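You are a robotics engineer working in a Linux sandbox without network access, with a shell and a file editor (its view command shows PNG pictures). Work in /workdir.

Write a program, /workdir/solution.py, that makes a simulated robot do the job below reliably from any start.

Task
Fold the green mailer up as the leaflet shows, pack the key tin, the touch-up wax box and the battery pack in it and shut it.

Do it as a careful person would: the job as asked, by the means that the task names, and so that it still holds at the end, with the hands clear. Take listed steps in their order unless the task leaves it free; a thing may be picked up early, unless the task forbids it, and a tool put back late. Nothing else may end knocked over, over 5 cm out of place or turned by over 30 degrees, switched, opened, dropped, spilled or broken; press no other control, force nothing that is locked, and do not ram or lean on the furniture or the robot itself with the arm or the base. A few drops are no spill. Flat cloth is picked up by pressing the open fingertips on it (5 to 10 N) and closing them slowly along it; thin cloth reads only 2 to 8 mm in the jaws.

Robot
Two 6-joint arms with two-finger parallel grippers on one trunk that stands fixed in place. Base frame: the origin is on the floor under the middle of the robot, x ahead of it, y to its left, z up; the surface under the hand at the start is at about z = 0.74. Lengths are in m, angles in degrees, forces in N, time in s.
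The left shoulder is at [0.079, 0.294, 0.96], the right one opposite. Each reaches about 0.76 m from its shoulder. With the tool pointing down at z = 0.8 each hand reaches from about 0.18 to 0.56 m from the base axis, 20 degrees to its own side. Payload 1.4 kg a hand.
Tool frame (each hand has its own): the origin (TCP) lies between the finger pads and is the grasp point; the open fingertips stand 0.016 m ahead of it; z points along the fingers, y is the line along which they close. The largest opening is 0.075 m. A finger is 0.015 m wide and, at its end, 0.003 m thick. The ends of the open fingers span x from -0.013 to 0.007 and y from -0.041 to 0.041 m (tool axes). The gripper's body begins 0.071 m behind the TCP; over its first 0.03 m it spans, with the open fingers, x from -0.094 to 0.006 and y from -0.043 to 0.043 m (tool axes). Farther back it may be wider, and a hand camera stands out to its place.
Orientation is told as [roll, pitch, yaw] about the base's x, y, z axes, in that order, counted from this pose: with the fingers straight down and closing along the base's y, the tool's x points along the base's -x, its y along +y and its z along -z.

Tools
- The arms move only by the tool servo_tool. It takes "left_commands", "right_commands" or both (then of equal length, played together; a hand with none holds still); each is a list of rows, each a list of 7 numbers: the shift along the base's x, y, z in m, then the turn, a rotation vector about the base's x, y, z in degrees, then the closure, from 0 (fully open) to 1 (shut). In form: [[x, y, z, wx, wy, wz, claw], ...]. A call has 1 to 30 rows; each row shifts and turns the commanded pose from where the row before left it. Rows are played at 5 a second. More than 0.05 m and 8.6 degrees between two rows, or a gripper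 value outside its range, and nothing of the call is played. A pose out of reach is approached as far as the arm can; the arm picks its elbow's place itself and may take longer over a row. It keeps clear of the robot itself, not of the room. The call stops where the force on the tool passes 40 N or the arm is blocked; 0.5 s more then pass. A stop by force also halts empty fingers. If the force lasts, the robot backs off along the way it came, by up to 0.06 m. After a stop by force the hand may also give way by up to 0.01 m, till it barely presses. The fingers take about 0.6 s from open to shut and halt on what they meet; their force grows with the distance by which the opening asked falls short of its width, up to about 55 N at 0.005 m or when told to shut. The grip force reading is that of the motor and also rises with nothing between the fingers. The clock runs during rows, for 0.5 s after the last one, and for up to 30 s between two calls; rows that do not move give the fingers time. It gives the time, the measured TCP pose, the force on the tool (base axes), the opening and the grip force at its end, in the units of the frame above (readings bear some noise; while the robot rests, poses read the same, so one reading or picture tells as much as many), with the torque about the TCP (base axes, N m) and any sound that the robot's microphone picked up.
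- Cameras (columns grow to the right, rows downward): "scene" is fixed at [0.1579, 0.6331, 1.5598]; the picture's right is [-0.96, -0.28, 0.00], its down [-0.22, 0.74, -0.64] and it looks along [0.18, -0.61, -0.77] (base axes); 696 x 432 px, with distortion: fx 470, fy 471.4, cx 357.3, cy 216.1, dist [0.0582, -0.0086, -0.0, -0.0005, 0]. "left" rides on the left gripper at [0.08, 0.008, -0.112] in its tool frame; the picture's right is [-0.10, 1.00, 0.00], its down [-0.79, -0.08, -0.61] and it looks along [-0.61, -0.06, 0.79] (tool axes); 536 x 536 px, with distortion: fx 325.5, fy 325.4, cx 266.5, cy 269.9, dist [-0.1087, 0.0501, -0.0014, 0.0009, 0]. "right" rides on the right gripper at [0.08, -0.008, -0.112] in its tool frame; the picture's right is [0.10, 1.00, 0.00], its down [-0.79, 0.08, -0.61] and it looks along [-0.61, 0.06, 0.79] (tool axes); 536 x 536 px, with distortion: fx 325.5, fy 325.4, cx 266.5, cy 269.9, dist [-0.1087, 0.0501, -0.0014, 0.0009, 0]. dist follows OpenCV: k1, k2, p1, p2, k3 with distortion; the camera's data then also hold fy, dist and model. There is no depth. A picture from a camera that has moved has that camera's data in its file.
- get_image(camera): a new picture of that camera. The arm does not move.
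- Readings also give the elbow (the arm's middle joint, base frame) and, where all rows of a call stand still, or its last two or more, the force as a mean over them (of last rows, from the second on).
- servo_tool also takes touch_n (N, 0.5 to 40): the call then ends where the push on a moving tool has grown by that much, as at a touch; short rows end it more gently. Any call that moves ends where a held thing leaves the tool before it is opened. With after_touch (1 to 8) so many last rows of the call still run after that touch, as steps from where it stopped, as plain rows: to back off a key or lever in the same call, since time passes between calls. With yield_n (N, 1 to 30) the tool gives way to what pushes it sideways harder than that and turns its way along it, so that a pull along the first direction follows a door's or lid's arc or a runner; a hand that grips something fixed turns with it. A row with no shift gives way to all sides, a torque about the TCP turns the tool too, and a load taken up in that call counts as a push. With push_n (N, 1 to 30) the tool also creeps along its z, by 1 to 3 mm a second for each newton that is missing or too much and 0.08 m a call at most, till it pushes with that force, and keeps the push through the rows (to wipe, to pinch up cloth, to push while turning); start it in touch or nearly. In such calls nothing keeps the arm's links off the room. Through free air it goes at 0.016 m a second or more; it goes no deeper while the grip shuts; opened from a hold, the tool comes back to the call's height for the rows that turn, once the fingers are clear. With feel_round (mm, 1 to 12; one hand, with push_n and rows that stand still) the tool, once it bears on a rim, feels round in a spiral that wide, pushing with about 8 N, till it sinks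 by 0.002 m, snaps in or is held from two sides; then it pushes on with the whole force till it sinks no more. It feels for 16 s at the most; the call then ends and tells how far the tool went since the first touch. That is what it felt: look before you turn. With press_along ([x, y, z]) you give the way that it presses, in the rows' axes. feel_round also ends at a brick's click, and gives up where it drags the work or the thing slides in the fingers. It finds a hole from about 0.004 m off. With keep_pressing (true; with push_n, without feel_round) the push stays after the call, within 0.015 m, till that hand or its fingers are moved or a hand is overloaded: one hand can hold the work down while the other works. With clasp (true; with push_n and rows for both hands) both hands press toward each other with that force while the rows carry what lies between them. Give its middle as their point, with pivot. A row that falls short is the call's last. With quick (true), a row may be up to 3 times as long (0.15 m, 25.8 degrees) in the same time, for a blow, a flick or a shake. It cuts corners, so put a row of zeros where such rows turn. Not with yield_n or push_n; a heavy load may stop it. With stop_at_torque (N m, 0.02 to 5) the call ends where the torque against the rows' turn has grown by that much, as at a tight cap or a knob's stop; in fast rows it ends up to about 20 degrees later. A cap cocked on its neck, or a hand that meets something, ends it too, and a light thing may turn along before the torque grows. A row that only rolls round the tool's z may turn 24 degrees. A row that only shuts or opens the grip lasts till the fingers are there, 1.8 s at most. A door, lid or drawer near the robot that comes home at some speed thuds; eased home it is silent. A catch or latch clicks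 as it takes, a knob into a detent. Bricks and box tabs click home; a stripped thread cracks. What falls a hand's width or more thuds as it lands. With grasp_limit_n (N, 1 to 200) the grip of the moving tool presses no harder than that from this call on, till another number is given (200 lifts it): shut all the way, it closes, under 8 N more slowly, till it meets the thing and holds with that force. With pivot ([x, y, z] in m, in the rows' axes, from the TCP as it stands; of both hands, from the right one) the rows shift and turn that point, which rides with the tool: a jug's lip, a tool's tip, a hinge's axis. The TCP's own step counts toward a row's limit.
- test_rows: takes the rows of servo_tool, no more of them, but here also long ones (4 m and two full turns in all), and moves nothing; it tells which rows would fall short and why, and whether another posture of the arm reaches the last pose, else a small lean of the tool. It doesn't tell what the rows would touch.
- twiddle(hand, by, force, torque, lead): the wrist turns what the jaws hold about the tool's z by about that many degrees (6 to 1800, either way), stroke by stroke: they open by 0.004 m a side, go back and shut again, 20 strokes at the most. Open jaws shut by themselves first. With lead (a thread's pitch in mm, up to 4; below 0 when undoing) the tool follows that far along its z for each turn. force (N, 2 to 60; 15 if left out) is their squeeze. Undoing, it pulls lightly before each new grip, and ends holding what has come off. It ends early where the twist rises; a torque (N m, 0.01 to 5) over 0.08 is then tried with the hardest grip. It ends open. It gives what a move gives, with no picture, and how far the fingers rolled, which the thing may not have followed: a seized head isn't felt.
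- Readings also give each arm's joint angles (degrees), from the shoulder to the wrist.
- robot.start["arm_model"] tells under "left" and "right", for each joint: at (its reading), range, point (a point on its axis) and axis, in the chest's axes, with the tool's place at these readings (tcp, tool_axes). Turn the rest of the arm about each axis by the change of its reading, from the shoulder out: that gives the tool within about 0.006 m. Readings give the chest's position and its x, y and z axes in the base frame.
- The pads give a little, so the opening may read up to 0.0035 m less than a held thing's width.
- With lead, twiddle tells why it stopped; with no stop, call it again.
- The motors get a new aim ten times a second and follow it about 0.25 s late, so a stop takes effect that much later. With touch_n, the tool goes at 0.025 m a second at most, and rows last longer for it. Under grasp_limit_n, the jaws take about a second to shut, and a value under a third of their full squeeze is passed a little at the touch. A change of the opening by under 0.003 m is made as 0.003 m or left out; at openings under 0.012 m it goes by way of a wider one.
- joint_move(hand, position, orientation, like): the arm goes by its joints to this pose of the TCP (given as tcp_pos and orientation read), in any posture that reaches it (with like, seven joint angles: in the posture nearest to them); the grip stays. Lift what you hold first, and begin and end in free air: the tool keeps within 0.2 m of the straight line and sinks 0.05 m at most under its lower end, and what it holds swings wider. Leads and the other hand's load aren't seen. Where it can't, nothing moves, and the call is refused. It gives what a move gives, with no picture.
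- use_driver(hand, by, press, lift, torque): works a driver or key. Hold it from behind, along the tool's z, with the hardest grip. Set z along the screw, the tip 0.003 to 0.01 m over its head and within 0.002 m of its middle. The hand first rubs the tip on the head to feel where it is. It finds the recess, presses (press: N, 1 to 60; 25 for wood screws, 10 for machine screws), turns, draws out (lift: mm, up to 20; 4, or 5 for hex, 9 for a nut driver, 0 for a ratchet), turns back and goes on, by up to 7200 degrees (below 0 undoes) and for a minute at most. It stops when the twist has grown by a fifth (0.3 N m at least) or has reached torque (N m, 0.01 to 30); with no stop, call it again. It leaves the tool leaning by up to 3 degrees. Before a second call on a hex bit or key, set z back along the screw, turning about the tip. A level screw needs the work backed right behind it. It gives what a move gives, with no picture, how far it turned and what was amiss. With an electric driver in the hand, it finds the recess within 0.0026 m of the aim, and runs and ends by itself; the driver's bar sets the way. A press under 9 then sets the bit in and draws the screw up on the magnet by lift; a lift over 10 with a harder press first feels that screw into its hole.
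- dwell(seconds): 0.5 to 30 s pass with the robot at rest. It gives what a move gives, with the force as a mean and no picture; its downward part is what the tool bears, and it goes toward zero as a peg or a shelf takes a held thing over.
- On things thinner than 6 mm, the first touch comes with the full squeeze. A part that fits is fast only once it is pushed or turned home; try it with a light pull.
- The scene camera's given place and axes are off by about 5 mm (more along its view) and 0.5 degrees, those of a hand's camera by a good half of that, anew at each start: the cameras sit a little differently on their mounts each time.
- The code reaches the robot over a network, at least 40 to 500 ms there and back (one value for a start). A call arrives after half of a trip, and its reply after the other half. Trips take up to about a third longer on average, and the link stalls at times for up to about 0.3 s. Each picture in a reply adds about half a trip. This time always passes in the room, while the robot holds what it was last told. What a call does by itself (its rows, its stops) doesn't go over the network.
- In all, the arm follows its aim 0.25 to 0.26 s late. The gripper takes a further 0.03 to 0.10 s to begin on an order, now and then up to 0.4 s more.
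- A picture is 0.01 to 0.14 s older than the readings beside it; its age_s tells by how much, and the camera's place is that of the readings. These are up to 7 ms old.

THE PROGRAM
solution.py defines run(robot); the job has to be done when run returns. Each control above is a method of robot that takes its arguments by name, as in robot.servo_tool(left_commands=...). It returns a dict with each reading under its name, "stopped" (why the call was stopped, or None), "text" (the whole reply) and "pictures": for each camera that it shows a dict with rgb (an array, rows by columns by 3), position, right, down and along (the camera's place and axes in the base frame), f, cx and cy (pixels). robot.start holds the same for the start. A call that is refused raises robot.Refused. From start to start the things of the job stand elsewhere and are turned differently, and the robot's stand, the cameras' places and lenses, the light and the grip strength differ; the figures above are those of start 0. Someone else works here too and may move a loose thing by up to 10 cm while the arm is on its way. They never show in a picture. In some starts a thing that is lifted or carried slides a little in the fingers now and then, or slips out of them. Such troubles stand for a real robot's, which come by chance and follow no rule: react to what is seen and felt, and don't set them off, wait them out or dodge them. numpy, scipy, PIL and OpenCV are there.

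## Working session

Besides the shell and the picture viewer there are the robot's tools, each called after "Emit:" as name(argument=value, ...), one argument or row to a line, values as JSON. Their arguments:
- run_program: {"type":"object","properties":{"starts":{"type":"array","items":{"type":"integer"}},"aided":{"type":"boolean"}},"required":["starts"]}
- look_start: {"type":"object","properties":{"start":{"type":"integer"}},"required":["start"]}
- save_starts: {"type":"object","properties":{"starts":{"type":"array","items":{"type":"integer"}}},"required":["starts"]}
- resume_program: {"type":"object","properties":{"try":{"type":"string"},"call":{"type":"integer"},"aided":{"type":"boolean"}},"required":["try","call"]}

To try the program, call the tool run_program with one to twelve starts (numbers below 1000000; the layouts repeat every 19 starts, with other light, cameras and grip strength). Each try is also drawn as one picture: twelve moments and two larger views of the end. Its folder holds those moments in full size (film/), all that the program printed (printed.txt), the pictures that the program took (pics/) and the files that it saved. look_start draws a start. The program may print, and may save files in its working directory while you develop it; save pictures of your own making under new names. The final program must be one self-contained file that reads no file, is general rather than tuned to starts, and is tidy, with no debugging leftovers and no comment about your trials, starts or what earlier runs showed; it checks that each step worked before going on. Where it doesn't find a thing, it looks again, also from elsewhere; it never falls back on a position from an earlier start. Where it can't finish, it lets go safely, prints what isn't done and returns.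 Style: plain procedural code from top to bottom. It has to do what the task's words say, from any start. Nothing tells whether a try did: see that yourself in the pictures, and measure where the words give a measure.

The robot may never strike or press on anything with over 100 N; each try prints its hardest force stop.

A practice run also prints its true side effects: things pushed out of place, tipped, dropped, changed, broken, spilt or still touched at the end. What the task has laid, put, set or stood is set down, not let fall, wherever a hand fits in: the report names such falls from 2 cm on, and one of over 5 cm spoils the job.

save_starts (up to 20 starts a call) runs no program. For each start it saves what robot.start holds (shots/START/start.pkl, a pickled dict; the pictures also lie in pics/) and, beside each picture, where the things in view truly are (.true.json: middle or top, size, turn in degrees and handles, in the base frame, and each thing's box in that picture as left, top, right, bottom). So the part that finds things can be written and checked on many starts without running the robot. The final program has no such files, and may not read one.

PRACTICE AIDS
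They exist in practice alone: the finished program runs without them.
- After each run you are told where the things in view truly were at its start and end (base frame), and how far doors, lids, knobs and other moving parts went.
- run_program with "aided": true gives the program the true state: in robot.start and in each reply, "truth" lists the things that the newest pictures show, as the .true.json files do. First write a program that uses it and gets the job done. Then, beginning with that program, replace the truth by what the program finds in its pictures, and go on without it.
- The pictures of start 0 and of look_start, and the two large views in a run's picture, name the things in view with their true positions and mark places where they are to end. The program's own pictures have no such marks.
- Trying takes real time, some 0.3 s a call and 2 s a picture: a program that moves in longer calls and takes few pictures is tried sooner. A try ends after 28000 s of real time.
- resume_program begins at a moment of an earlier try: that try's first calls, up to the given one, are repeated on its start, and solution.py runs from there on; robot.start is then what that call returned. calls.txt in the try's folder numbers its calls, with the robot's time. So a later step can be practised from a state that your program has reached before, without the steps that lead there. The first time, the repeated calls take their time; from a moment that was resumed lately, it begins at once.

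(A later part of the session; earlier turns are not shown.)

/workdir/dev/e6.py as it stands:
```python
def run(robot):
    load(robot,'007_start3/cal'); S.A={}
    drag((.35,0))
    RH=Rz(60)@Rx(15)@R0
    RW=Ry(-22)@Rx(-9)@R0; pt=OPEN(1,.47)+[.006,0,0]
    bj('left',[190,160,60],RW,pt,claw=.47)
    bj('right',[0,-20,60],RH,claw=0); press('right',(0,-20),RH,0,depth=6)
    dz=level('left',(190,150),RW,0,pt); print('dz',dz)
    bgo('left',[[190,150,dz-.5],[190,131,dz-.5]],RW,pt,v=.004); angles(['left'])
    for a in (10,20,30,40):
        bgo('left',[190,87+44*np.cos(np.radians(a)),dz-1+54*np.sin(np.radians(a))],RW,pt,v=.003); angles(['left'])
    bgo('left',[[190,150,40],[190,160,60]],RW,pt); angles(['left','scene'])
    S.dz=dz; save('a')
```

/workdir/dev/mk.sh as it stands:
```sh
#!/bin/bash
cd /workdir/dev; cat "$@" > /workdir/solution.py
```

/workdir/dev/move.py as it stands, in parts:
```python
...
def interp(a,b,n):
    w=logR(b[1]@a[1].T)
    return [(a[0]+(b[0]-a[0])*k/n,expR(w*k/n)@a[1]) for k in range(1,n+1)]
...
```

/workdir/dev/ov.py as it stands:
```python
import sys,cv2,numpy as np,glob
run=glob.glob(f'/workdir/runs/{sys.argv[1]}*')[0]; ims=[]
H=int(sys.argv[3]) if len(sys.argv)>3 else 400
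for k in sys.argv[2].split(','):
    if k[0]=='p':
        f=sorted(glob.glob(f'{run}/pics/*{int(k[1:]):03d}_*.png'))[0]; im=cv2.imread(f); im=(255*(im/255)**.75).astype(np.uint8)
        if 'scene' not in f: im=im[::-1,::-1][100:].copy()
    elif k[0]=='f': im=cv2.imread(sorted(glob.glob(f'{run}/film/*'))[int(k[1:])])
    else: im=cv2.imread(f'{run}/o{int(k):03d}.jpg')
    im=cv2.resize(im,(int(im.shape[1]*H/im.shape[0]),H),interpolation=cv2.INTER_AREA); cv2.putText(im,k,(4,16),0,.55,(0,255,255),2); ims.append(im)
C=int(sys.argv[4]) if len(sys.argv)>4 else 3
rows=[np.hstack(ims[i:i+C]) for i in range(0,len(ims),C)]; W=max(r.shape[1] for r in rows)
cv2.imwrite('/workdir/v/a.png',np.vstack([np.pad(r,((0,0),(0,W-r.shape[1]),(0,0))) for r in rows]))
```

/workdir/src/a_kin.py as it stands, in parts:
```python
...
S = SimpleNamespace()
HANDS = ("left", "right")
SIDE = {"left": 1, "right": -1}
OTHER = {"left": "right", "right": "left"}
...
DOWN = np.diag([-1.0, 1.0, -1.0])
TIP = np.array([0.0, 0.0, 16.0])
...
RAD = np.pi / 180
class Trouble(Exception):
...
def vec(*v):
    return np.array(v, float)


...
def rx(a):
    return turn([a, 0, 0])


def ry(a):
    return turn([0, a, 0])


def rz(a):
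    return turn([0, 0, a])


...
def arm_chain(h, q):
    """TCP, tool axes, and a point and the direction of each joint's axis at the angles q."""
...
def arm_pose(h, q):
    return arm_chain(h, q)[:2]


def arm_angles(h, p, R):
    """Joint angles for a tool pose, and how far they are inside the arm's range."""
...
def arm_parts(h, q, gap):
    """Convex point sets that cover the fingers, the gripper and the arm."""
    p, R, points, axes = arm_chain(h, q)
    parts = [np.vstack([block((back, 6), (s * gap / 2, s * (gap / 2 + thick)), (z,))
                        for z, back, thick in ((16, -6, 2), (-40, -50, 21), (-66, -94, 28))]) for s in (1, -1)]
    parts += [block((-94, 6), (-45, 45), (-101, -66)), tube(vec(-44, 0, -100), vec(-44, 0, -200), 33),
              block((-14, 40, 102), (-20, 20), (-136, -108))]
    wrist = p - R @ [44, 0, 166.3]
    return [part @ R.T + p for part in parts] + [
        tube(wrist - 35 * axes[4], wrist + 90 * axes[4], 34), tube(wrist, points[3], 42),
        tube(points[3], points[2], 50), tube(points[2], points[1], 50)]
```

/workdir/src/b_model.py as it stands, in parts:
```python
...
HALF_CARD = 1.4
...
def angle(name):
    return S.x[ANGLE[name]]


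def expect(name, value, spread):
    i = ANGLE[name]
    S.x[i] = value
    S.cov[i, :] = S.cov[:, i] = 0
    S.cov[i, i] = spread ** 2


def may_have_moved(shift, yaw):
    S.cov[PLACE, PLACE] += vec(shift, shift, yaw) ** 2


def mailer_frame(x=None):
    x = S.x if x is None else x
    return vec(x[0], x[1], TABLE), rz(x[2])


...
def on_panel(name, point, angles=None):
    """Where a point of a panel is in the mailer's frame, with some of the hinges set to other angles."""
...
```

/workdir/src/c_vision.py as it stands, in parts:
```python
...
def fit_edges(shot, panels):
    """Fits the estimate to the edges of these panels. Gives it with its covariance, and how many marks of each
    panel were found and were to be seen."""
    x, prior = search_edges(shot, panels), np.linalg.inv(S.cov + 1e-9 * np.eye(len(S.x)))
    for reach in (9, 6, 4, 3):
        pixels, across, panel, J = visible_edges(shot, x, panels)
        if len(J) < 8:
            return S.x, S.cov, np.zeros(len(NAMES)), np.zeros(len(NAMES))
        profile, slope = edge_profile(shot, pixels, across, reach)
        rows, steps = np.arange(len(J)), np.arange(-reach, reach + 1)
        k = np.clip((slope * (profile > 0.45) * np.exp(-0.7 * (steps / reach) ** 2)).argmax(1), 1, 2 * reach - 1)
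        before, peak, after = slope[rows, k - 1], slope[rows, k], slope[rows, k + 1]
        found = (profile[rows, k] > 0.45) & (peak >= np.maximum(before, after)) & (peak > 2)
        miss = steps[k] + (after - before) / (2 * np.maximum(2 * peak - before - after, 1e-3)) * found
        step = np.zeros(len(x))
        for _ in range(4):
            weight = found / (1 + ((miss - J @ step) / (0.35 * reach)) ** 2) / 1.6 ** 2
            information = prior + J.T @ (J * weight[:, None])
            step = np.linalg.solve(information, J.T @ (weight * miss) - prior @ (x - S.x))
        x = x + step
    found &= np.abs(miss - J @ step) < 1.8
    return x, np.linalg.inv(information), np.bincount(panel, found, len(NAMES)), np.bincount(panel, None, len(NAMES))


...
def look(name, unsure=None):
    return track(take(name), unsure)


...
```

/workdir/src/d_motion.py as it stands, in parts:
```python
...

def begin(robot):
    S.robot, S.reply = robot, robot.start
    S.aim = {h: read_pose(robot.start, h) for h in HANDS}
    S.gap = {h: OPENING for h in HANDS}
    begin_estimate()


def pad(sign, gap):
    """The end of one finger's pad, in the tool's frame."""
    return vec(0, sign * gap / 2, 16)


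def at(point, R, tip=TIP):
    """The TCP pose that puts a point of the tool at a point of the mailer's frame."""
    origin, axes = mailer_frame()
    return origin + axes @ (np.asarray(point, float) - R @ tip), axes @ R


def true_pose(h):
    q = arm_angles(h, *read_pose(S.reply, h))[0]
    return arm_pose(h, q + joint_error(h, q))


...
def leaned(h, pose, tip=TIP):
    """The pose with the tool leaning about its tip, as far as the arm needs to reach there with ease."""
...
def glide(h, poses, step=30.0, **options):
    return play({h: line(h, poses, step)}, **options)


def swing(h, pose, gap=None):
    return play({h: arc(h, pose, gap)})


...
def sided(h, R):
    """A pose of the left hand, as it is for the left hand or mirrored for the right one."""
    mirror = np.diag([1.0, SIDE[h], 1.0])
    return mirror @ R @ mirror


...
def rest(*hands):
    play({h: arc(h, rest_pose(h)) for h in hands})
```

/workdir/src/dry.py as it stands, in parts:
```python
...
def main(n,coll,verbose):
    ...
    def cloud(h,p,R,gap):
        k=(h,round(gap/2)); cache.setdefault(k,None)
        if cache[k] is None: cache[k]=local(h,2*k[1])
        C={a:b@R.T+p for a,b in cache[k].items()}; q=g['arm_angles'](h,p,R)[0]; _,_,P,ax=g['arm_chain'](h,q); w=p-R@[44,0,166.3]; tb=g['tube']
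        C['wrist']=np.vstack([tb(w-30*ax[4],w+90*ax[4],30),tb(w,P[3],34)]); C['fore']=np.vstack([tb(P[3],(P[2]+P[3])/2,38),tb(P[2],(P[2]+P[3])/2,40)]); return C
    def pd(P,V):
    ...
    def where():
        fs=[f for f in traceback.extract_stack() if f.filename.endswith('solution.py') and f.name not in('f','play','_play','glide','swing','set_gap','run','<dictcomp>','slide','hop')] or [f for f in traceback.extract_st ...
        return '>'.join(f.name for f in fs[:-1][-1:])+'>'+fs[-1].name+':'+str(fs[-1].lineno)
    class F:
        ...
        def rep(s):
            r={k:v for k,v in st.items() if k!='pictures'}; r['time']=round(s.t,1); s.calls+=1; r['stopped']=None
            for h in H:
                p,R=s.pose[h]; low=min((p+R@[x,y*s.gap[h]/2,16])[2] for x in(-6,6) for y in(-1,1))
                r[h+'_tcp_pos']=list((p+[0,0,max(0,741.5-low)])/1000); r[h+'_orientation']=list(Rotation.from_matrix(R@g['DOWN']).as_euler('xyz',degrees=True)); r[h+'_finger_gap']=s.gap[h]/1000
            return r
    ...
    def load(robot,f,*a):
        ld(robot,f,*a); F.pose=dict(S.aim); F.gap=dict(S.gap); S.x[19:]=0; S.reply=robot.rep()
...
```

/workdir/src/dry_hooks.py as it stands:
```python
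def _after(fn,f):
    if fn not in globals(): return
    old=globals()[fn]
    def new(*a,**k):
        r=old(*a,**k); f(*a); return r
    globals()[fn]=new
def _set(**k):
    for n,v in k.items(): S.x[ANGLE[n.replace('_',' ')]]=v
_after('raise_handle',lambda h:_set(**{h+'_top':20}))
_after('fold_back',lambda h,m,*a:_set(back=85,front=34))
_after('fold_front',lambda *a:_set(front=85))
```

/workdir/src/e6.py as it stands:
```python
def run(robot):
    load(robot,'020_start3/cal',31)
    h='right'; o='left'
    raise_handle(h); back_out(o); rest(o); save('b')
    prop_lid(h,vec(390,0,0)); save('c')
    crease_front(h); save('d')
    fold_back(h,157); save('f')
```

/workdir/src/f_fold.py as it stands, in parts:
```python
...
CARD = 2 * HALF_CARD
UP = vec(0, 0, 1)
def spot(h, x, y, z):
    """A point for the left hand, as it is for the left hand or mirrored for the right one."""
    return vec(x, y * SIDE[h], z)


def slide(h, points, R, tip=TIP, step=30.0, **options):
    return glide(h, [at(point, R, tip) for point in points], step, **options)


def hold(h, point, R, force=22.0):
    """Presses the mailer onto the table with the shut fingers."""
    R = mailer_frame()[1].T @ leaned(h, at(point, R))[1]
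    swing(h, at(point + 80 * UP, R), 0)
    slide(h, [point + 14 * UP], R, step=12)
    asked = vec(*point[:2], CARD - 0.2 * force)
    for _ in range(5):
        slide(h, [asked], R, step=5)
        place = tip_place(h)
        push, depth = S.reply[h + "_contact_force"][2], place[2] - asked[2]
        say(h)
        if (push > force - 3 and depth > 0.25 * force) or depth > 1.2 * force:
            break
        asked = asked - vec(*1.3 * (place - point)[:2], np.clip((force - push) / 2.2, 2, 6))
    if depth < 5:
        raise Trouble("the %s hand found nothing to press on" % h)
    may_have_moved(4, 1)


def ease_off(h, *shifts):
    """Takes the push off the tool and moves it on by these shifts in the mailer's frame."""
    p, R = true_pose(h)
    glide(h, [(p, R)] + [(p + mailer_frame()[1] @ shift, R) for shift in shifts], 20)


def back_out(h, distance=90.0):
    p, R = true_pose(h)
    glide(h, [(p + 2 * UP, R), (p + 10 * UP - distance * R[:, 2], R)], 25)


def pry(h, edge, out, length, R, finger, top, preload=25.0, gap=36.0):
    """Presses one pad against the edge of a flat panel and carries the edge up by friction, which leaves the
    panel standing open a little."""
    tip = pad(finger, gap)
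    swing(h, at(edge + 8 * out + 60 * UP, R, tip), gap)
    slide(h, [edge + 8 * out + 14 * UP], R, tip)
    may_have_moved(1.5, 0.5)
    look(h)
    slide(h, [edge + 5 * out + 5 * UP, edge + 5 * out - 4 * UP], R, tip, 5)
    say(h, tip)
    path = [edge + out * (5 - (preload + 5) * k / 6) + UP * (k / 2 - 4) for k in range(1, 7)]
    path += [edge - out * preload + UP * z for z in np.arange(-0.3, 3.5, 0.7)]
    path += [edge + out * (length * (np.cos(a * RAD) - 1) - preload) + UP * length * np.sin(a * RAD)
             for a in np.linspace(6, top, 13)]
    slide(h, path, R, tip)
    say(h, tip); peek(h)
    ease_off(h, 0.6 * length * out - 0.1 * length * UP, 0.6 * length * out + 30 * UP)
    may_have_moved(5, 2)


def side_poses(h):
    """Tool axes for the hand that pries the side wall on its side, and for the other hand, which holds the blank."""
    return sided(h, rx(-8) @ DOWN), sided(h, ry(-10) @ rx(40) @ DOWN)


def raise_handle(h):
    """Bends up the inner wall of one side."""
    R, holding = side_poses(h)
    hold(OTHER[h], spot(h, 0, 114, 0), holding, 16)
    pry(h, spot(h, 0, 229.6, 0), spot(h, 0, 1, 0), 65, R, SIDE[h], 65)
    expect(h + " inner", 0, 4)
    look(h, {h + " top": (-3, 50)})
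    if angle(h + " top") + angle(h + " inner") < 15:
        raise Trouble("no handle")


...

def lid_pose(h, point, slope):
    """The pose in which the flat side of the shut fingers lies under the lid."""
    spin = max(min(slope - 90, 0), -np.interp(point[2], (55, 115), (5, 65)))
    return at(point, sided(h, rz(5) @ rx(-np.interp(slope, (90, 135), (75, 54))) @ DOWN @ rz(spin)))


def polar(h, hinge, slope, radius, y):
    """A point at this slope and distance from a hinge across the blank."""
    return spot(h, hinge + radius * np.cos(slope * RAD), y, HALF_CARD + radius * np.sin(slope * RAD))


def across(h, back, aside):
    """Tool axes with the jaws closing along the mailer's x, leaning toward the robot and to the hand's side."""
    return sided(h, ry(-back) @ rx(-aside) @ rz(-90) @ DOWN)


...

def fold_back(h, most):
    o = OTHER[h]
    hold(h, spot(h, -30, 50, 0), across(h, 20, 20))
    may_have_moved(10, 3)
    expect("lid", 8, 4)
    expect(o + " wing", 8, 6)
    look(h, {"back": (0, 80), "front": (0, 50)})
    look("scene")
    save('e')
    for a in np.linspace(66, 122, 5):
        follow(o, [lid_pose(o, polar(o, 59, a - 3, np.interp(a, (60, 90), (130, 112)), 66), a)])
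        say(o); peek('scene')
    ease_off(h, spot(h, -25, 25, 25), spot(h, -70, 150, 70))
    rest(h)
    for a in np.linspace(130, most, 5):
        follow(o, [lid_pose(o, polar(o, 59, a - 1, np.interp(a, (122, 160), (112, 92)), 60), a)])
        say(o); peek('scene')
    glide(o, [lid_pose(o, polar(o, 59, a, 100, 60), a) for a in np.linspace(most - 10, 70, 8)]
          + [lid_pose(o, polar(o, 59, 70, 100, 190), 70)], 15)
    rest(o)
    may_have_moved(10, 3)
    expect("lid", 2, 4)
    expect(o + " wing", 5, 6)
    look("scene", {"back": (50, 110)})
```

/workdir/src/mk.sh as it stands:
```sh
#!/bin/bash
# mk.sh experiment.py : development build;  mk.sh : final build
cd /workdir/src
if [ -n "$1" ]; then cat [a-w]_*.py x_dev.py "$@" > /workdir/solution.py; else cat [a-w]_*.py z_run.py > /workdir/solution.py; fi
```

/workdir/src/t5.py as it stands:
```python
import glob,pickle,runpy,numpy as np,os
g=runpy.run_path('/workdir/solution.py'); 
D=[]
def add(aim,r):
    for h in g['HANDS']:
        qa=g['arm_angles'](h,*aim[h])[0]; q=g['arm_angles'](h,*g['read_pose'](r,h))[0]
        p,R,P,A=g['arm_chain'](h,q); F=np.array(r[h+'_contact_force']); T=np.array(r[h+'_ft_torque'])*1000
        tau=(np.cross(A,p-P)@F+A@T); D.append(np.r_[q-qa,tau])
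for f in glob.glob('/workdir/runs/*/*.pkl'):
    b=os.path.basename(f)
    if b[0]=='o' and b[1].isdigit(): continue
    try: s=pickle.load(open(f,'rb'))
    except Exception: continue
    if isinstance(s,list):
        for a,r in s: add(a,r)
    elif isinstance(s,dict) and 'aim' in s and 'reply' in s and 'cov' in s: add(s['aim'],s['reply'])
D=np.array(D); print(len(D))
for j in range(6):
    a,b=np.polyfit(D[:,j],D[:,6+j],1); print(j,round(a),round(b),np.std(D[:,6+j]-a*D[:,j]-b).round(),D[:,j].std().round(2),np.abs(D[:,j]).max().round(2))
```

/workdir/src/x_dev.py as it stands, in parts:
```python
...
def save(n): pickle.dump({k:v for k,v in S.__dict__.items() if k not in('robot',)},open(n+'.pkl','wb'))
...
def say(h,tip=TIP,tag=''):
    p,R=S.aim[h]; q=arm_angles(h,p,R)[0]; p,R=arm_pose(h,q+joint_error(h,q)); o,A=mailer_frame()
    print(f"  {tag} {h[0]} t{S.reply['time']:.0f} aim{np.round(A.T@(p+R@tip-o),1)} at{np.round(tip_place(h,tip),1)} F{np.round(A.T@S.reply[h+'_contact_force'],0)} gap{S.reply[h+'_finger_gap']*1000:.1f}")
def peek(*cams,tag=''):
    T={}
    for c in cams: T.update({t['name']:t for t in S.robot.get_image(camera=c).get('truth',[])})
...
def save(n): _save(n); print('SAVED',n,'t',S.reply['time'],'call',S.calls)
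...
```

Emit:
resume_program(
  try="020_start3",
  call=31,
  aided=true,
)

```text
start 3: the program crashed; ended at 69 s after 15 calls; force stops 0; side effects: kit box right side is still touched; picture: runs/031_start3/film.png
truly, at the start (base frame, m): green mailer middle [0.325, -0.006, 0.741], turned -79.0 degrees; key tin middle [0.537, 0.262, 0.748], turned -125.0 degrees; green mailer inside top [0.329, -0.005, 0.743], turned -79.0 degrees; touch-up wax box middle [0.478, -0.2, 0.748], turned 99.0 degrees; battery pack middle [0.559, -0.153, 0.749], turned -157.0 degrees; green mailer left back ear middle [0.39, 0.13, 0.741], turned to 0.0 degrees (shut 90.0, open 0.0); green mailer left wall top middle [0.294, 0.156, 0.741], turned to 0.0 degrees (shut 90.0, open 0.0); green mailer left inner wall middle [0.287, 0.19, 0.741], turned to 0.0 degrees (shut 90.0, open 0.0); green mailer left outer wall middle [0.3, 0.122, 0.741], turned to -0.0 degrees (shut 90.0, open 0.0); green mailer left lid wing middle [0.481, 0.136, 0.741], turned to 0.0 degrees (shut 90.0, open 0.0); green mailer left front ear middle [0.215, 0.096, 0.741], turned to -0.0 degrees (shut 90.0, open 0.0); green mailer back wall middle [0.414, 0.011, 0.741], turned to -0.0 degrees (shut 90.0, open 0.0); green mailer lid middle [0.501, 0.028, 0.741], turned to -0.0 degrees (shut 90.0, open 0.0); green mailer front wall middle [0.236, -0.023, 0.741], turned to 0.0 degrees (shut 90.0, open 0.0); green mailer tuck flap middle [0.585, 0.044, 0.741], turned to -0.0 degrees (shut 90.0, open 0.0); green mailer right back ear middle [0.435, -0.108, 0.741], turned to 0.0 degrees (shut 90.0, open 0.0)
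truly, at the end (base frame, m): green mailer middle [0.325, -0.011, 0.741], turned -78.0 degrees; key tin middle [0.537, 0.262, 0.748], turned -125.0 degrees; green mailer inside top [0.329, -0.01, 0.743], turned -78.0 degrees; touch-up wax box middle [0.478, -0.2, 0.748], turned 99.0 degrees; battery pack middle [0.559, -0.153, 0.749], turned -157.0 degrees; green mailer right outer wall middle [0.352, -0.138, 0.741], turned to -0.0 degrees (shut 90.0, open 0.0); green mailer right wall top middle [0.359, -0.173, 0.742], turned to 1.2 degrees (shut 90.0, open 0.0); green mailer right front ear middle [0.262, -0.148, 0.742], turned to 0.0 degrees (shut 90.0, open 0.0); green mailer right back ear middle [0.437, -0.112, 0.742], turned to 0.0 degrees (shut 90.0, open 0.0); green mailer right inner wall middle [0.365, -0.206, 0.743], turned to 1.2 degrees (shut 90.0, open 0.0); green mailer front wall middle [0.237, -0.029, 0.742], turned to 0.0 degrees (shut 90.0, open 0.0); green mailer back wall middle [0.414, 0.007, 0.741], turned to 0.0 degrees (shut 90.0, open 0.0); green mailer right lid wing middle [0.524, -0.083, 0.742], turned to 0.0 degrees (shut 90.0, open 0.0); green mailer lid middle [0.501, 0.025, 0.742], turned to -0.0 degrees (shut 90.0, open 0.0); green mailer left outer wall middle [0.299, 0.116, 0.742], turned to 0.0 degrees (shut 90.0, open 0.0); green mailer left front ear middle [0.214, 0.09, 0.742], turned to 0.0 degrees (shut 90.0, open 0.0)
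truly, parts that move: green mailer left back ear turns from 90 (shut) to 0 (open) degrees: 0 at the start, 0 to 0 on the way, 0 at the end; green mailer left wall top turns from 90 (shut) to 0 (open) degrees: 0 at the start, 0 to 0 on the way, 0 at the end; green mailer left inner wall turns from 90 (shut) to 0 (open) degrees: 0 at the start, 0 to 0 on the way, 0 at the end; green mailer left outer wall turns from 90 (shut) to 0 (open) degrees: -0 at the start, -0 to -0 on the way, 0 at the end; green mailer left lid wing turns from 90 (shut) to 0 (open) degrees: 0 at the start, 0 to 0 on the way, 0 at the end; green mailer left front ear turns from 90 (shut) to 0 (open) degrees: -0 at the start, -0 to -0 on the way, 0 at the end; green mailer back wall turns from 90 (shut) to 0 (open) degrees: -0 at the start, -0 to -0 on the way, 0 at the end; green mailer lid turns from 90 (shut) to 0 (open) degrees: -0 at the start, -0 to -0 on the way, -0 at the end
   l t51 aim[   0.  -114.    -0.4] at[  -0.1 -117.6    6.8] F[-1.  3.  6.] gap0.0
   l t52 aim[   0.1 -109.3   -4.9] at[   0.5 -117.3    6. ] F[-2.  3.  9.] gap0.0
   l t53 aim[  -0.6 -105.    -8.1] at[   0.8 -116.8    5.5] F[-1.  3.  9.] gap0.0
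   l t54 aim[  -1.7 -101.4  -11.4] at[   1.4 -116.4    5.4] F[-1. -0.  9.] gap0.0
   l t55 aim[ -3.4 -98.2 -14.4] at[   1.2 -116.3    5.2] F[-1.  1. 10.] gap0.0
 #1 r t58 55/101 d[3.2 6.7 1.3] box[323. -18.  11.] T[325 -11 12] 
   r t60 aim[   0.  -234.6   -4. ] at[   0.5 -234.8    0.4] F[0. 0. 8.] gap36.0
   r t66 aim[  -0.  -167.1   58.9] at[  -0.7 -168.    57.3] F[ 1. -1. -3.] gap36.0
  TRUE  [0.325, -0.011, 0.741] -78.0 0 
 #2 r t69 70/104 d[-0.3 -0.8 -0.3] box[322. -17.  11.] T[325 -11 12] Rtop=0
Traceback (most recent call last):
  File "solution.py", line 994, in run
    raise_handle(h); back_out(o); rest(o); save('b')
    ~~~~~~~~~~~~^^^
  File "solution.py", line 820, in raise_handle
    raise Trouble("no handle")
<run_path>.Trouble: no handle
```

```bash
cd /workdir; ls runs/031_start3/pics | grep png; ls runs/031_start3/film; python3 dev/ov.py 031 1,f9,f10 420 3
```

```text
053_right.png
057_right.png
059_right.png
00_41s.png
01_41s.png
02_48s.png
03_48s.png
04_53s.png
05_53s.png
06_58s.png
07_58s.png
08_66s.png
09_66s.png
10_69s.png
11_69s.png
```

View /workdir/v/a.png

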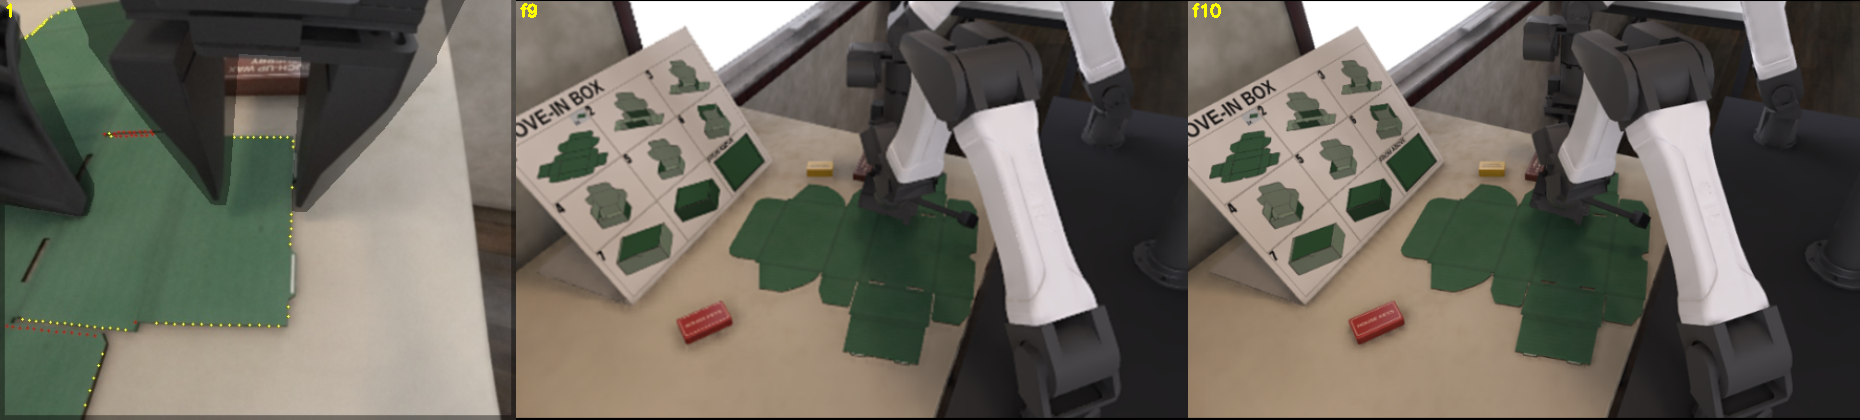

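```bash
cd /workdir/src; python3 - <<'E'
s=open('f_fold.py').read()
s=s.replace("return sided(h, rx(-8) @ DOWN)","return sided(h, rx(-16) @ DOWN)").replace("gap=36.0","gap=46.0")
s=s.replace('''    path = [edge + out * (5 - (preload + 5) * k / 6) + UP * (k / 2 - 4) for k in range(1, 7)]
    path += [''','''    slide(h, [edge + out * (5 - (preload + 5) * k / 6) + UP * (k / 2 - 4) for k in range(1, 7)], R, tip)
    say(h, tip)
    path = [''')
s=s.replace("for _ in range(5):\n        slide(h, [asked]","for _ in range(4):\n        slide(h, [asked]").replace("*1.3 * (place - point)[:2]","*0.8 * (place - point)[:2]")
s=s.replace("hold(OTHER[h], spot(h, 0, 114, 0), holding, 16)","hold(OTHER[h], spot(h, 0, 118, 0), holding, 20)")
open('f_fold.py','w').write(s)
E
./mk.sh e6.py; python3 dry.py 3 -c
```

```text
3 dry ok 103 52
   raise_handle>hold:764 l.body/table:17
   raise_handle>pry:802 l.body~r.f+:24
   pry>ease_off:779 l.body~r.f+:24
   >prop_lid:887 l.body/table:21
```

Emit:
resume_program(
  try="020_start3",
  call=31,
  aided=true,
)

```text
start 3: the program ran to its end; ended at 159 s after 74 calls; force stops 0; side effects: none; picture: runs/032_start3/film.png
truly, at the start (base frame, m): green mailer middle [0.325, -0.006, 0.741], turned -79.0 degrees; key tin middle [0.537, 0.262, 0.748], turned -125.0 degrees; green mailer inside top [0.329, -0.005, 0.743], turned -79.0 degrees; touch-up wax box middle [0.478, -0.2, 0.748], turned 99.0 degrees; battery pack middle [0.559, -0.153, 0.749], turned -157.0 degrees; green mailer left back ear middle [0.39, 0.13, 0.741], turned to 0.0 degrees (shut 90.0, open 0.0); green mailer left wall top middle [0.294, 0.156, 0.741], turned to 0.0 degrees (shut 90.0, open 0.0); green mailer left inner wall middle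 [0.287, 0.19, 0.741], turned to 0.0 degrees (shut 90.0, open 0.0); green mailer left outer wall middle [0.3, 0.122, 0.741], turned to -0.0 degrees (shut 90.0, open 0.0); green mailer left lid wing middle [0.481, 0.136, 0.741], turned to 0.0 degrees (shut 90.0, open 0.0); green mailer left front ear middle [0.215, 0.096, 0.741], turned to -0.0 degrees (shut 90.0, open 0.0); green mailer back wall middle [0.414, 0.011, 0.741], turned to -0.0 degrees (shut 90.0, open 0.0); green mailer lid middle [0.501, 0.028, 0.741], turned to -0.0 degrees (shut 90.0, open 0.0); green mailer front wall middle [0.236, -0.023, 0.741], turned to 0.0 degrees (shut 90.0, open 0.0); green mailer tuck flap middle [0.585, 0.044, 0.741], turned to -0.0 degrees (shut 90.0, open 0.0); green mailer right back ear middle [0.435, -0.108, 0.741], turned to 0.0 degrees (shut 90.0, open 0.0)
truly, at the end (base frame, m): green mailer middle [0.29, -0.035, 0.741], turned -51.0 degrees; key tin middle [0.537, 0.262, 0.748], turned -125.0 degrees; green mailer inside top [0.293, -0.033, 0.743], turned -51.0 degrees; touch-up wax box middle [0.479, -0.2, 0.748], turned 97.0 degrees; battery pack middle [0.559, -0.153, 0.749], turned -157.0 degrees; hammer arrester middle [0.32, 0.564, 0.779], turned -90.0 degrees; green mailer right front ear middle [0.301, -0.182, 0.76], turned to 1.1 degrees (shut 90.0, open 0.0); green mailer left lid wing middle [0.319, 0.13, 0.842], turned to 3.7 degrees (shut 90.0, open 0.0); green mailer right inner wall middle [0.411, -0.186, 0.759], turned to 31.4 degrees (shut 90.0, open 0.0); green mailer right wall top middle [0.393, -0.164, 0.742], turned to 1.9 degrees (shut 90.0, open 0.0); green mailer right outer wall middle [0.371, -0.136, 0.742], turned to 0.0 degrees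 (shut 90.0, open 0.0); green mailer left back ear middle [0.273, 0.107, 0.766], turned to 0.2 degrees (shut 90.0, open 0.0); green mailer tuck flap middle [0.427, 0.075, 0.911], turned to -1.3 degrees (shut 90.0, open 0.0); green mailer front wall middle [0.224, -0.088, 0.76], turned to 36.1 degrees (shut 90.0, open 0.0); green mailer right back ear middle [0.425, -0.082, 0.766], turned to -0.2 degrees (shut 90.0, open 0.0); green mailer left inner wall middle [0.165, 0.12, 0.742], turned to 0.0 degrees (shut 90.0, open 0.0)
truly, parts that move: green mailer left back ear turns from 90 (shut) to 0 (open) degrees: 0 at the start, 0 to 0.2 on the way, 0.2 at the end; green mailer left wall top turns from 90 (shut) to 0 (open) degrees: 0 at the start, 0 to 0 on the way, 0 at the end; green mailer left inner wall turns from 90 (shut) to 0 (open) degrees: 0 at the start, 0 to 0 on the way, 0 at the end; green mailer left outer wall turns from 90 (shut) to 0 (open) degrees: -0 at the start, -0.4 to 0.3 on the way, -0 at the end; green mailer left lid wing turns from 90 (shut) to 0 (open) degrees: 0 at the start, 0 to 15.6 on the way, 3.7 at the end; green mailer left front ear turns from 90 (shut) to 0 (open) degrees: -0 at the start, -0 to 0.1 on the way, 0.1 at the end; green mailer back wall turns from 90 (shut) to 0 (open) degrees: -0 at the start, -0.6 to 116.3 on the way, 55 at the end; green mailer lid turns from 90 (shut) to 0 (open) degrees: -0 at the start, -5.3 to 6.6 on the way, 1 at the end
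2] at[-86.6 -28.    4.4] F[ 2.  0. 17.] gap0.0
  TRUE  [0.374, 0.012, 0.779] -90.0 39 back=6 front=38 Lwin=9 lid=2 Rinn=32
   l t110 aim[-34.4  68.  235.1] at[-31.8  67.5 236.8] F[ 6.  1. -2.] gap0.0
  TRUE  [0.336, 0.012, 0.8] -91.0 82 back=7 front=82 Lwin=6 lid=4 Rout=2
  TRUE  [0.375, 0.011, 0.778] -90.0 35 front=36 Lwin=2 Rinn=32 Rtop=2
SAVED d t 116.5 call 72
   r t122 aim[-30.  -50.   -1.6] at[-21.9 -47.7   7. ] F[-2. -3. 14.] gap0.0
   r t123 aim[-36.5 -51.8  -5.4] at[-22.7 -47.3   6. ] F[-2. -2. 14.] gap0.0
   r t124 aim[-42.3 -54.   -9.1] at[-23.2 -47.2   5.4] F[-1. -1. 15.] gap0.0
   r t125 aim[-47.8 -56.2 -12.5] at[-23.9 -47.2   5.3] F[ 0. -2. 14.] gap0.0
 #3 r t125 49/86 d[ 9.9 -2.7  1. ] box[380.   3.   1.] T[384 14 2] front=31/36 back=55 Lwin=9/14 Rtop=10/2 Rinn=36/32
 #4 s t125 56/160 d[ 2.7  2.4 -0.5] box[383.   6.   1.] T[384 14 2] front=31/36 Lwin=10/14 Rinn=36/32
SAVED e t 125.1 call 80
   l t128 aim[114.6  65.9 118.4] at[117.8  65.4 117.5] F[ 7.  0. -4.] gap0.0
  TRUE  [0.383, 0.014, 0.741] -88.0 0 back=66 front=36 Lwin=11 lid=7
   l t130 aim[ 82.5  66.4 117.2] at[ 86.5  66.5 116.2] F[-1.  0.  1.] gap0.0
  TRUE  [0.383, 0.014, 0.741] -88.0 0 back=79 front=36 Lwin=8 lid=6
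   l t132 aim[ 53.2  65.8 114.6] at[ 56.5  65.6 115.9] F[ 4.  1. -1.] gap0.0
  TRUE  [0.383, 0.014, 0.741] -88.0 0 back=93 front=36 Lwin=5 lid=6
   l t134 aim[ 26.7  66.1 108.4] at[ 30.4  66.1 108.6] F[ 5.  0. -3.] gap0.0
  TRUE  [0.383, 0.014, 0.741] -88.0 0 back=106 front=36 Lwin=4 lid=6 Rtop=2
   l t136 aim[ 1.  65.9 99.4] at[ 18.1  65.4 104.3] F[ 9.  4. -0.] gap0.0
  TRUE  [0.382, 0.014, 0.741] -87.0 0 back=116 front=36 Lwin=4 lid=-5 Rtop=2 flap=-8
   l t143 aim[-11.8  60.5  84.4] at[-12.3  60.   84.7] F[-2.  1. -1.] gap0.0
  TRUE  [0.3, -0.025, 0.741] -56.0 0 back=65 front=36 Lwin=4
   l t145 aim[-15.4  60.4  73.9] at[-14.5  59.7  74.4] F[-2. -1. -1.] gap0.0
  TRUE  [0.297, -0.03, 0.741] -55.0 0 back=63 front=36 Lwin=4
   l t146 aim[-21.9  60.7  62.2] at[-21.7  60.6  62.6] F[ 1. -0.  1.] gap0.0
  TRUE  [0.295, -0.032, 0.741] -54.0 0 back=62 front=36 Lwin=4
   l t148 aim[-24.7  60.1  50.6] at[-24.5  60.   51.3] F[1. 1. 2.] gap0.0
  TRUE  [0.295, -0.032, 0.741] -53.0 0 back=60 front=36 Lwin=4
   l t149 aim[-26.8  60.   38.7] at[-27.2  60.1  39.3] F[0. 1. 2.] gap0.0
  TRUE  [0.294, -0.032, 0.741] -53.0 0 back=58 front=36 Lwin=4
 #5 s t158 45/268 d[-100.1   30.4   -1.4] box[283.  36.  -0.] T[290 -35 39] front=31/36 back=55 Rtop=10/2 Rinn=35/31
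SAVED f t 158.4 call 105
```

```bash
cd /workdir; head -22 runs/032_start3/printed.txt | cut -c1-200; ls runs/032_start3/pics | grep png | tr '\n' ' '; cd src; python3 t5.py
```

```text
   l t51 aim[   0.  -118.    -1.2] at[   0.2 -123.4    6.6] F[-4.  6. 10.] gap0.0
   l t52 aim[  -0.1 -113.7   -5.8] at[   0.7 -122.7    5.9] F[-1.  1.  9.] gap0.0
   l t54 aim[  -0.7 -110.   -10.7] at[   0.2 -122.8    5.5] F[-1.  3. 10.] gap0.0
   l t55 aim[  -0.8 -106.1  -15.3] at[   1.1 -123.2    5.2] F[-1.  2. 10.] gap0.0
 #1 r t58 51/84 d[2.8 7.2 0.4] box[322. -18.  11.] T[326 -13 12] 
   r t60 aim[   0.  -234.6   -4. ] at[  -0.2 -234.1   -0.5] F[-1.  0.  9.] gap45.9
   r t62 aim[   0.  -204.6   -1. ] at[   0.5 -226.6   -0.2] F[ 4. -9.  6.] gap46.5
   r t66 aim[   0.  -167.1   58.9] at[   2.1 -186.5   58.1] F[ 2. -7.  8.] gap46.2
  TRUE  [0.324, -0.012, 0.741] -78.0 0 Rinn=68 Rtop=5
 #2 r t69 83/116 d[-1.4 -1.1  0.7] box[321. -17.  11.] T[324 -12 12] Rtop=31/1 Rinn=1/32
SAVED b t 74.5 call 48
   r t82 aim[  -9.1 -173.3   91.2] at[ -15.5 -172.1   90. ] F[ 4. -1. -0.] gap1.9
  TRUE  [0.37, 0.015, 0.799] -89.0 31 front=5 Rinn=57 Rtop=8
   l t91 aim[128.  68. 140.] at[128.5  68.7 136.9] F[ 5.  1. -2.] gap0.0
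  TRUE  [0.368, 0.015, 0.808] -87.0 31 Lwin=2 Rinn=58 Rout=3 Rtop=8
  TRUE  [0.365, 0.014, 0.811] -83.0 26 Lwin=2 Rinn=32 Rtop=2
SAVED c t 94.5 call 59
   r t101 aim[-92.  -30.   -1.6] at[-84.3 -29.    4.9] F[-4. -3. 16.] gap0.0
   r t102 aim[-98.1 -30.8  -4.2] at[-84.9 -29.2   4.6] F[-1.  0. 18.] gap0.0
   r t104 aim[-103.8  -31.4   -6.2] at[-86.3 -28.2   4.6] F[ 0. -1. 18.] gap0.0
   r t105 aim[-108.3  -32.8   -8.2] at[-86.6 -28.    4.4] F[ 2.  0. 17.] gap0.0
  TRUE  [0.374, 0.012, 0.779] -90.0 39 back=6 front=38 Lwin=9 lid=2 Rinn=32
051_right.png 057_right.png 059_right.png 069_right.png 074_scene.png 076_scene.png 084_right.png 085_scene.png 087_scene.png 091_scene.png 099_right.png 100_scene.png 102_scene.png 104_scene.png 106_scene.png 108_scene.png 110_scene.png 115_scene.png 117_scene.png 119_scene.png 121_scene.png 123_scene.png 127_scene.png 184
0 348 -61 598.0 0.19 0.86
1 3147 -738 1255.0 0.5 1.77
2 288 -433 1163.0 0.5 4.17
3 260 -57 445.0 1.45 4.57
4 245 9 288.0 1.44 5.66
5 144 15 100.0 0.62 1.88
```

```bash
cd /workdir; python3 dev/ov.py 032 p076,p087,p108,p110 430 2
```

```text
(no output)
```

View /workdir/v/a.png

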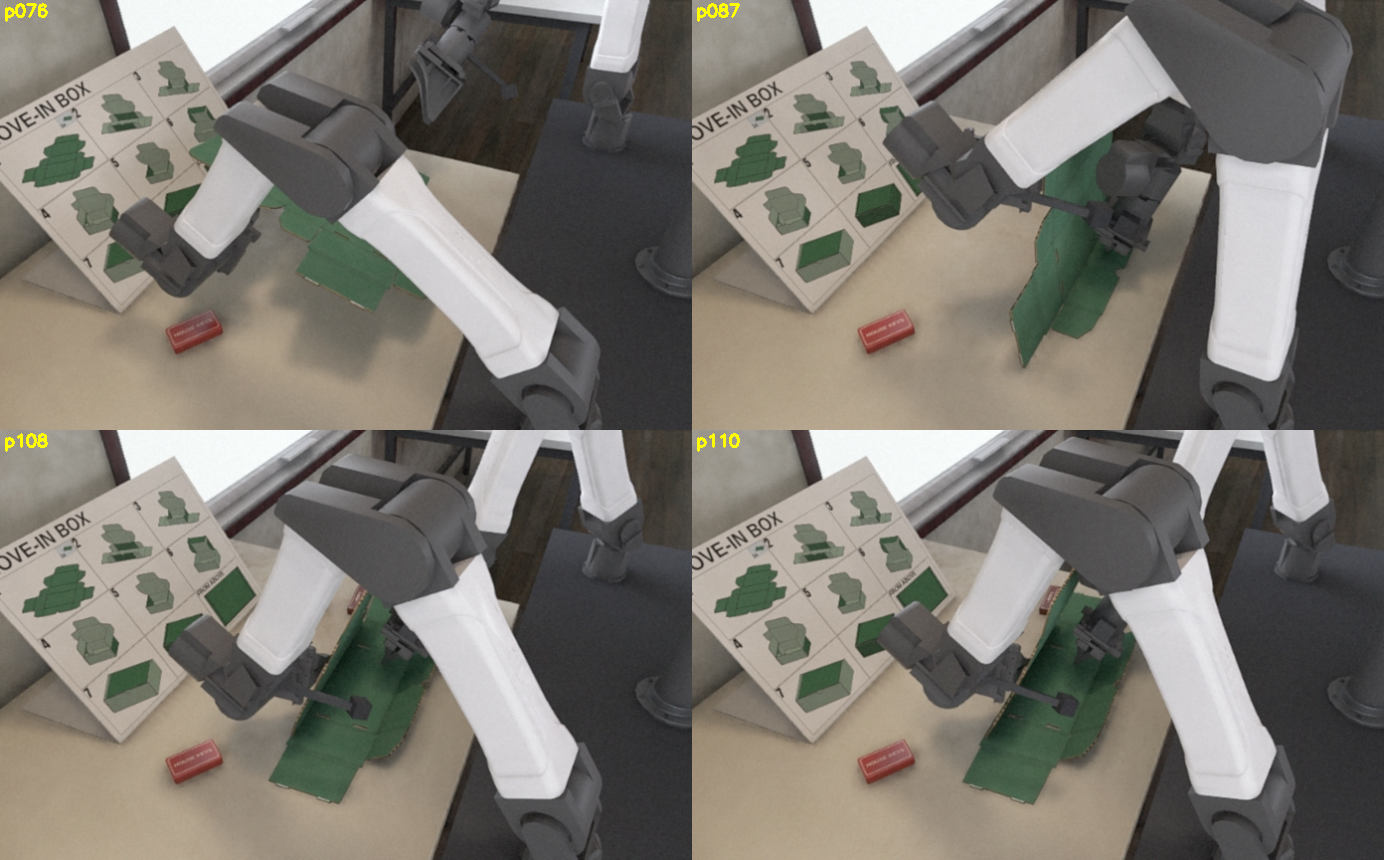

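```bash
cd /workdir/src; sed -i 's/tube(wrist - 35 \* axes\[4\], wrist + 90 \* axes\[4\], 34)/tube(wrist - 35 * SIDE[h] * axes[4], wrist + 90 * SIDE[h] * axes[4], 34)/' a_kin.py; sed -i "s/tb(w-30\*ax\[4\],w+90\*ax\[4\],30)/tb(w-30*g['SIDE'][h]*ax[4],w+90*g['SIDE'][h]*ax[4],30)/" dry.py
cat > t5.py <<'E'
import glob,pickle,runpy,numpy as np,os
np.set_printoptions(precision=2,suppress=True,linewidth=170)
g=runpy.run_path('/workdir/solution.py'); D=[]
for f in glob.glob('/workdir/runs/*/log.pkl'):
  for h in g['HANDS']:
    prev=None
    for aim,r in pickle.load(open(f,'rb')):
        qa=g['arm_angles'](h,*aim[h])[0]; q=g['arm_angles'](h,*g['read_pose'](r,h))[0]
        p,R,P,A=g['arm_chain'](h,q); F=np.array(r[h+'_contact_force']); T=np.array(r[h+'_ft_torque'])*1000
        v=np.r_[q-qa,np.cross(A,p-P)@F+A@T]
        if prev is not None and np.abs(q-prev[0]).max()<12 and np.abs(qa-prev[2]).max()>.3: D.append(v-prev[1])
        prev=q,v,qa
D=np.array(D); print(len(D))
for j in range(6):
    a=D[:,j]@D[:,6+j]/(D[:,j]@D[:,j]); b=D[:,6+j]@D[:,6+j]/(D[:,j]@D[:,6+j]); print(j,round(a),round(b),np.std(D[:,6+j]-a*D[:,j]).round(),D[:,j].std().round(2),np.abs(D[:,j]).max().round(2))
for j in (0,1,2): print(D[np.argsort(-np.abs(D[:,j]))[:8]][:,[j,6+j]].T)
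E
python3 t5.py
```

```text
38
0 2953 10469 700.0 0.15 0.38
1 2195 13061 1076.0 0.23 0.63
2 2065 6308 848.0 0.29 0.7
3 184 1603 455.0 0.79 2.53
4 225 434 310.0 1.43 5.9
5 171 253 73.0 0.62 2.29
[[   -0.38     0.38    -0.35     0.27    -0.25     0.25    -0.23     0.17]
 [ -825.53  1941.35 -2951.2    713.77  -199.26  -490.49 -2029.66  -358.99]]
[[    0.63     0.57     0.51    -0.39     0.39    -0.36    -0.35    -0.3 ]
 [  337.72  3101.39 -1092.75   230.04  1117.91 -1266.54 -1575.69 -1718.18]]
[[    0.7     -0.56    -0.54     0.5     -0.49     0.48     0.42    -0.39]
 [ 1336.56 -1518.03 -1836.91   834.52 -2266.82   140.68  2308.23   576.98]]
```

```bash
cd /workdir/src; python3 - <<'E'
s=open('d_motion.py').read()
s=s.replace('''def true_pose(h):''','''def pushing(h, point, R, force, tip=TIP):
    """The pose to ask of the soft joints, so that the tool stands at the point and pushes with this force."""
    p, R = at(point, R, tip)
    q, spare = arm_angles(h, p, R)
    if spare < -3:
        raise Trouble("a place is out of the %s hand's reach" % h)
    _, _, points, axes = arm_chain(h, q)
    return arm_pose(h, q + np.cross(axes, p + R @ tip - points) @ mailer_frame()[1] @ force / STIFFNESS)


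def true_pose(h):''')
s=s.replace("def begin(robot):","STIFFNESS = vec(5200, 5200, 4000, 330, 300, 170)\n\n\ndef begin(robot):")
open('d_motion.py','w').write(s)
s=open('f_fold.py').read()
a=s.index('def hold('); b=s.index('def ease_off')
s=s[:a]+'''def hold(h, point, R, force=22.0):
    """Presses the mailer onto the table with the shut fingers."""
    R = mailer_frame()[1].T @ leaned(h, at(point, R))[1]
    swing(h, at(point + 85 * UP, R), 0)
    press(h, point, R, force)


def press(h, point, R, force):
    point = vec(*point[:2], CARD + 3)
    glide(h, [at(point + 9 * UP, R)] + [pushing(h, point, R, -UP * force * k) for k in (0, 0.15, 0.4, 0.7, 1)], 14)
    say(h)
    if S.reply[h + "_contact_force"][2] < 8:
        raise Trouble("the %s hand found nothing to press on" % h)
    may_have_moved(3, 1)


'''+s[b:]
s=s.replace("holding, 20)","holding, 15)")
a=s.index('def fold_back(')
s=s[:a]+'''def crease_moment(length, angle, rest=0.0):
    """What a crease of this length takes to be bent to an angle from where it rests, in N mm."""
    return 0.055 * length * np.clip(angle - rest, 0, 20 + 0.38 * (angle - 20))


def press_base(h):
    """Presses the tilted base flat, which bends the back wall up over the other hand's fingers."""
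    hold(h, spot(h, -38, 72, 0), across(h, 25, 12))
    may_have_moved(10, 3)
    expect("lid", 6, 4)
    expect(OTHER[h] + " wing", 10, 6)
    look(h, {"back": (20, 80), "front": (15, 55)})


def fold_back(h, most):
    """Sweeps the lid far over the base with the other hand, so that the back wall springs back to upright."""
    o, start = OTHER[h], angle("back") - 8

    def pose(a, moment):
        radius = np.interp(a, (60, 90, 122, 160), (130, 112, 112, 95))
        point = polar(o, 59, a - 2, radius, 62)
        return pushing(o, point, lid_axes(o, point, a), polar(o, 0, a + 90, moment / radius, 0) - HALF_CARD * UP)

    glide(o, [pose(a, crease_moment(190, a, start - 20)) for a in np.linspace(start + 14, 122, 10)], 12)
    expect("back", 122, 5)
    say(o); peek('scene')
    ease_off(h, spot(h, -20, 5, 50), spot(h, -30, 190, 60))
    peek('scene')
    glide(o, [pose(a, crease_moment(190, a)) for a in np.linspace(126, most, 8)], 8)
    expect("back", 85, 5)
    say(o); peek('scene')
    angles = np.linspace(most - 8, 62, 10)
    glide(o, [pose(a, crease_moment(190, a, 95)) for a in angles]
          + [at(polar(o, 59, 62, 125, 200), lid_axes(o, 110 * UP, 90))], 18)
    rest(*HANDS)
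    may_have_moved(10, 3)
    expect("lid", 2, 3)
    expect(o + " wing", 4, 4)
    look("scene", {"back": (60, 110)})


def fold_front(h, most):
    """Sweeps the front wall far over the base, so that it springs back to upright."""
    o, start, R, tip = OTHER[h], angle("front"), across(h, 20, 10), pad(-SIDE[h], 30)

    def pose(a, moment, away=0.0):
        radius = np.interp(a, (70, 160), (53, 47))
        point = polar(h, -59, 180 - a, radius, 50) if a > 70 else polar(h, -59, 180 - a, 63, 50) + 10 * R[:, 2]
        normal = vec(np.sin(a * RAD), 0, np.cos(a * RAD))
        return pushing(h, point - normal * HALF_CARD - vec(away, 0, 0), R, normal * moment / radius, tip)

    hold(o, spot(o, 18, 62, 0), across(o, 20, 15), 25)
    p, axes = pose(start, 0, 14)
    swing(h, (p + 60 * UP, axes), 30)
    look(h)
    glide(h, [pose(start, 0, 14)] + [pose(a, crease_moment(190, a, start)) for a in np.linspace(start, 122, 14)], 12)
    expect("front", 122, 5)
    say(h, tip); peek(h, o)
    ease_off(o, spot(o, 0, 10, 75), spot(o, -10, 170, 85))
    glide(h, [pose(a, crease_moment(190, a)) for a in np.linspace(126, most, 7)], 8)
    expect("front", 85, 5)
    say(h, tip); peek(h)
    p, axes = pose(72, 0, 6)
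    glide(h, [pose(a, crease_moment(190, a, 95)) for a in np.linspace(most - 10, 80, 8)] + [(p, axes), (p + 60 * UP, axes)], 14)
    may_have_moved(6, 2)
    look(h, {"front": (60, 110)})


def upright(h, back=25.0, aside=0.0):
    """Tool axes with the jaws closing along the mailer's y, leaning away from the lid and to the hand's side."""
    return sided(h, rx(-aside) @ ry(-back) @ DOWN)


def fold_ears(h, most=142.0):
    """Sweeps the two ears of one side far in, so that they spring back to about square."""
    for wall, s, R in (("front", -1, across(h, 12, 12)), ("back", 1, across(h, 16, 30))):
        ear = "%s %s ear" % (h, wall)
        hinge = on_panel(wall, spot(h, s * 90, 95.1, 0))

        def pose(e, moment, radius=42.0, away=0.0):
            along = spot(h, -s * np.sin(e * RAD), np.cos(e * RAD), 0)
            behind = spot(h, s * np.cos(e * RAD), np.sin(e * RAD), 0)
            return pushing(h, hinge + radius * along + (7 + away) * behind, R, -behind * moment / radius)

        start = angle(ear)
        p, axes = pose(start, 0, 75, 14)
        swing(h, (p + 50 * UP, axes), 0)
        glide(h, [(p, axes), pose(start, 0, 42, 12)]
              + [pose(e, crease_moment(57, e, start)) for e in np.linspace(start, most, 14)], 12)
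        expect(ear, 75, 8)
        say(h); peek(h)
        p, axes = pose(70, 0, 44, 6)
        glide(h, [pose(e, crease_moment(57, e, 80)) for e in np.linspace(most - 12, 80, 6)]
              + [(p, axes), (p + spot(h, -15, 20, 70), axes)], 14)
        may_have_moved(3, 1)
        look(h, {ear: (45, 105)})
'''
s=s.replace('''def lid_pose(h, point, slope):
    """The pose in which the flat side of the shut fingers lies under the lid."""''','''def lid_axes(h, point, slope):
    """Tool axes with which the flat side of the shut fingers lies under the lid."""''').replace('''    return at(point, sided(h, rz(5) @ rx(-np.interp(slope, (90, 135), (75, 54))) @ DOWN @ rz(spin)))
''','''    return sided(h, rz(5) @ rx(-np.interp(slope, (90, 135), (75, 54))) @ DOWN @ rz(spin))


def lid_pose(h, point, slope):
    return at(point, lid_axes(h, point, slope))
''')
open('f_fold.py','w').write(s)
E
cat > dry_hooks.py <<'E'
E
cat > e6.py <<'E'
def run(robot):
    load(robot,'032_start3/d',72)
    h='right'; o='left'
    press_base(h); fold_back(h,157); save('f')
    fold_front(o,157); rest(*HANDS); look('scene'); save('g')
    for h in HANDS:
        hold(OTHER[h],spot(h,-5,-45,0),upright(OTHER[h],25,18)); fold_ears(h); back_out(OTHER[h]); rest(*HANDS); look('scene'); save(h)
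E
./mk.sh e6.py; python3 dry.py 3 -c
```

```text
3 Trouble('the right hand found nothing to press on') [('run', 1081), ('press_base', 926), ('hold', 774), ('press', 782)] raise Trouble("the %s hand found nothing to press on" % h)
```

```bash
cd /workdir/src; python3 - <<'E'
s=open('dry.py').read()
s=s.replace("r[h+'_finger_gap']=s.gap[h]/1000","r[h+'_finger_gap']=s.gap[h]/1000; r[h+'_contact_force']=[0,0,20*(low<741.5)]")
s=s.replace("'slide','hop')","'slide','hop','press','hold')")
open('dry.py','w').write(s)
E
python3 dry.py 3 -c
```

```text
3 dry ok 115 36
   >fold_back:942 l.body/Lwin:7
   fold_back>ease_off:789 r.wrist/flap:-1 r.body/flap:6
   >fold_back:947 l.body/Lwin:-1
   >fold_back:951 l.body/Lwin:-1
   >fold_front:972 l.wrist~r.fore:32
   >fold_front:974 l.wrist~r.fore:9 l.f+~r.body:16 l.body~r.wrist:2 l.wrist~r.wrist:13 l.f+~r.wrist:3
   fold_front>ease_off:789 l.f-~r.body:2 l.body~r.body:1 l.wrist~r.wrist:1
   >run:1084 r.body/front:-1 r.body/Rfe:-1 l.body/Lfe:1 l.body/front:-1
   >fold_ears:1006 l.body/Lwin:-1 l.body/lid:7 l.wrist/flap:6 r.body/Rwin:-1 r.body/lid:7 r.wrist/flap:7
```

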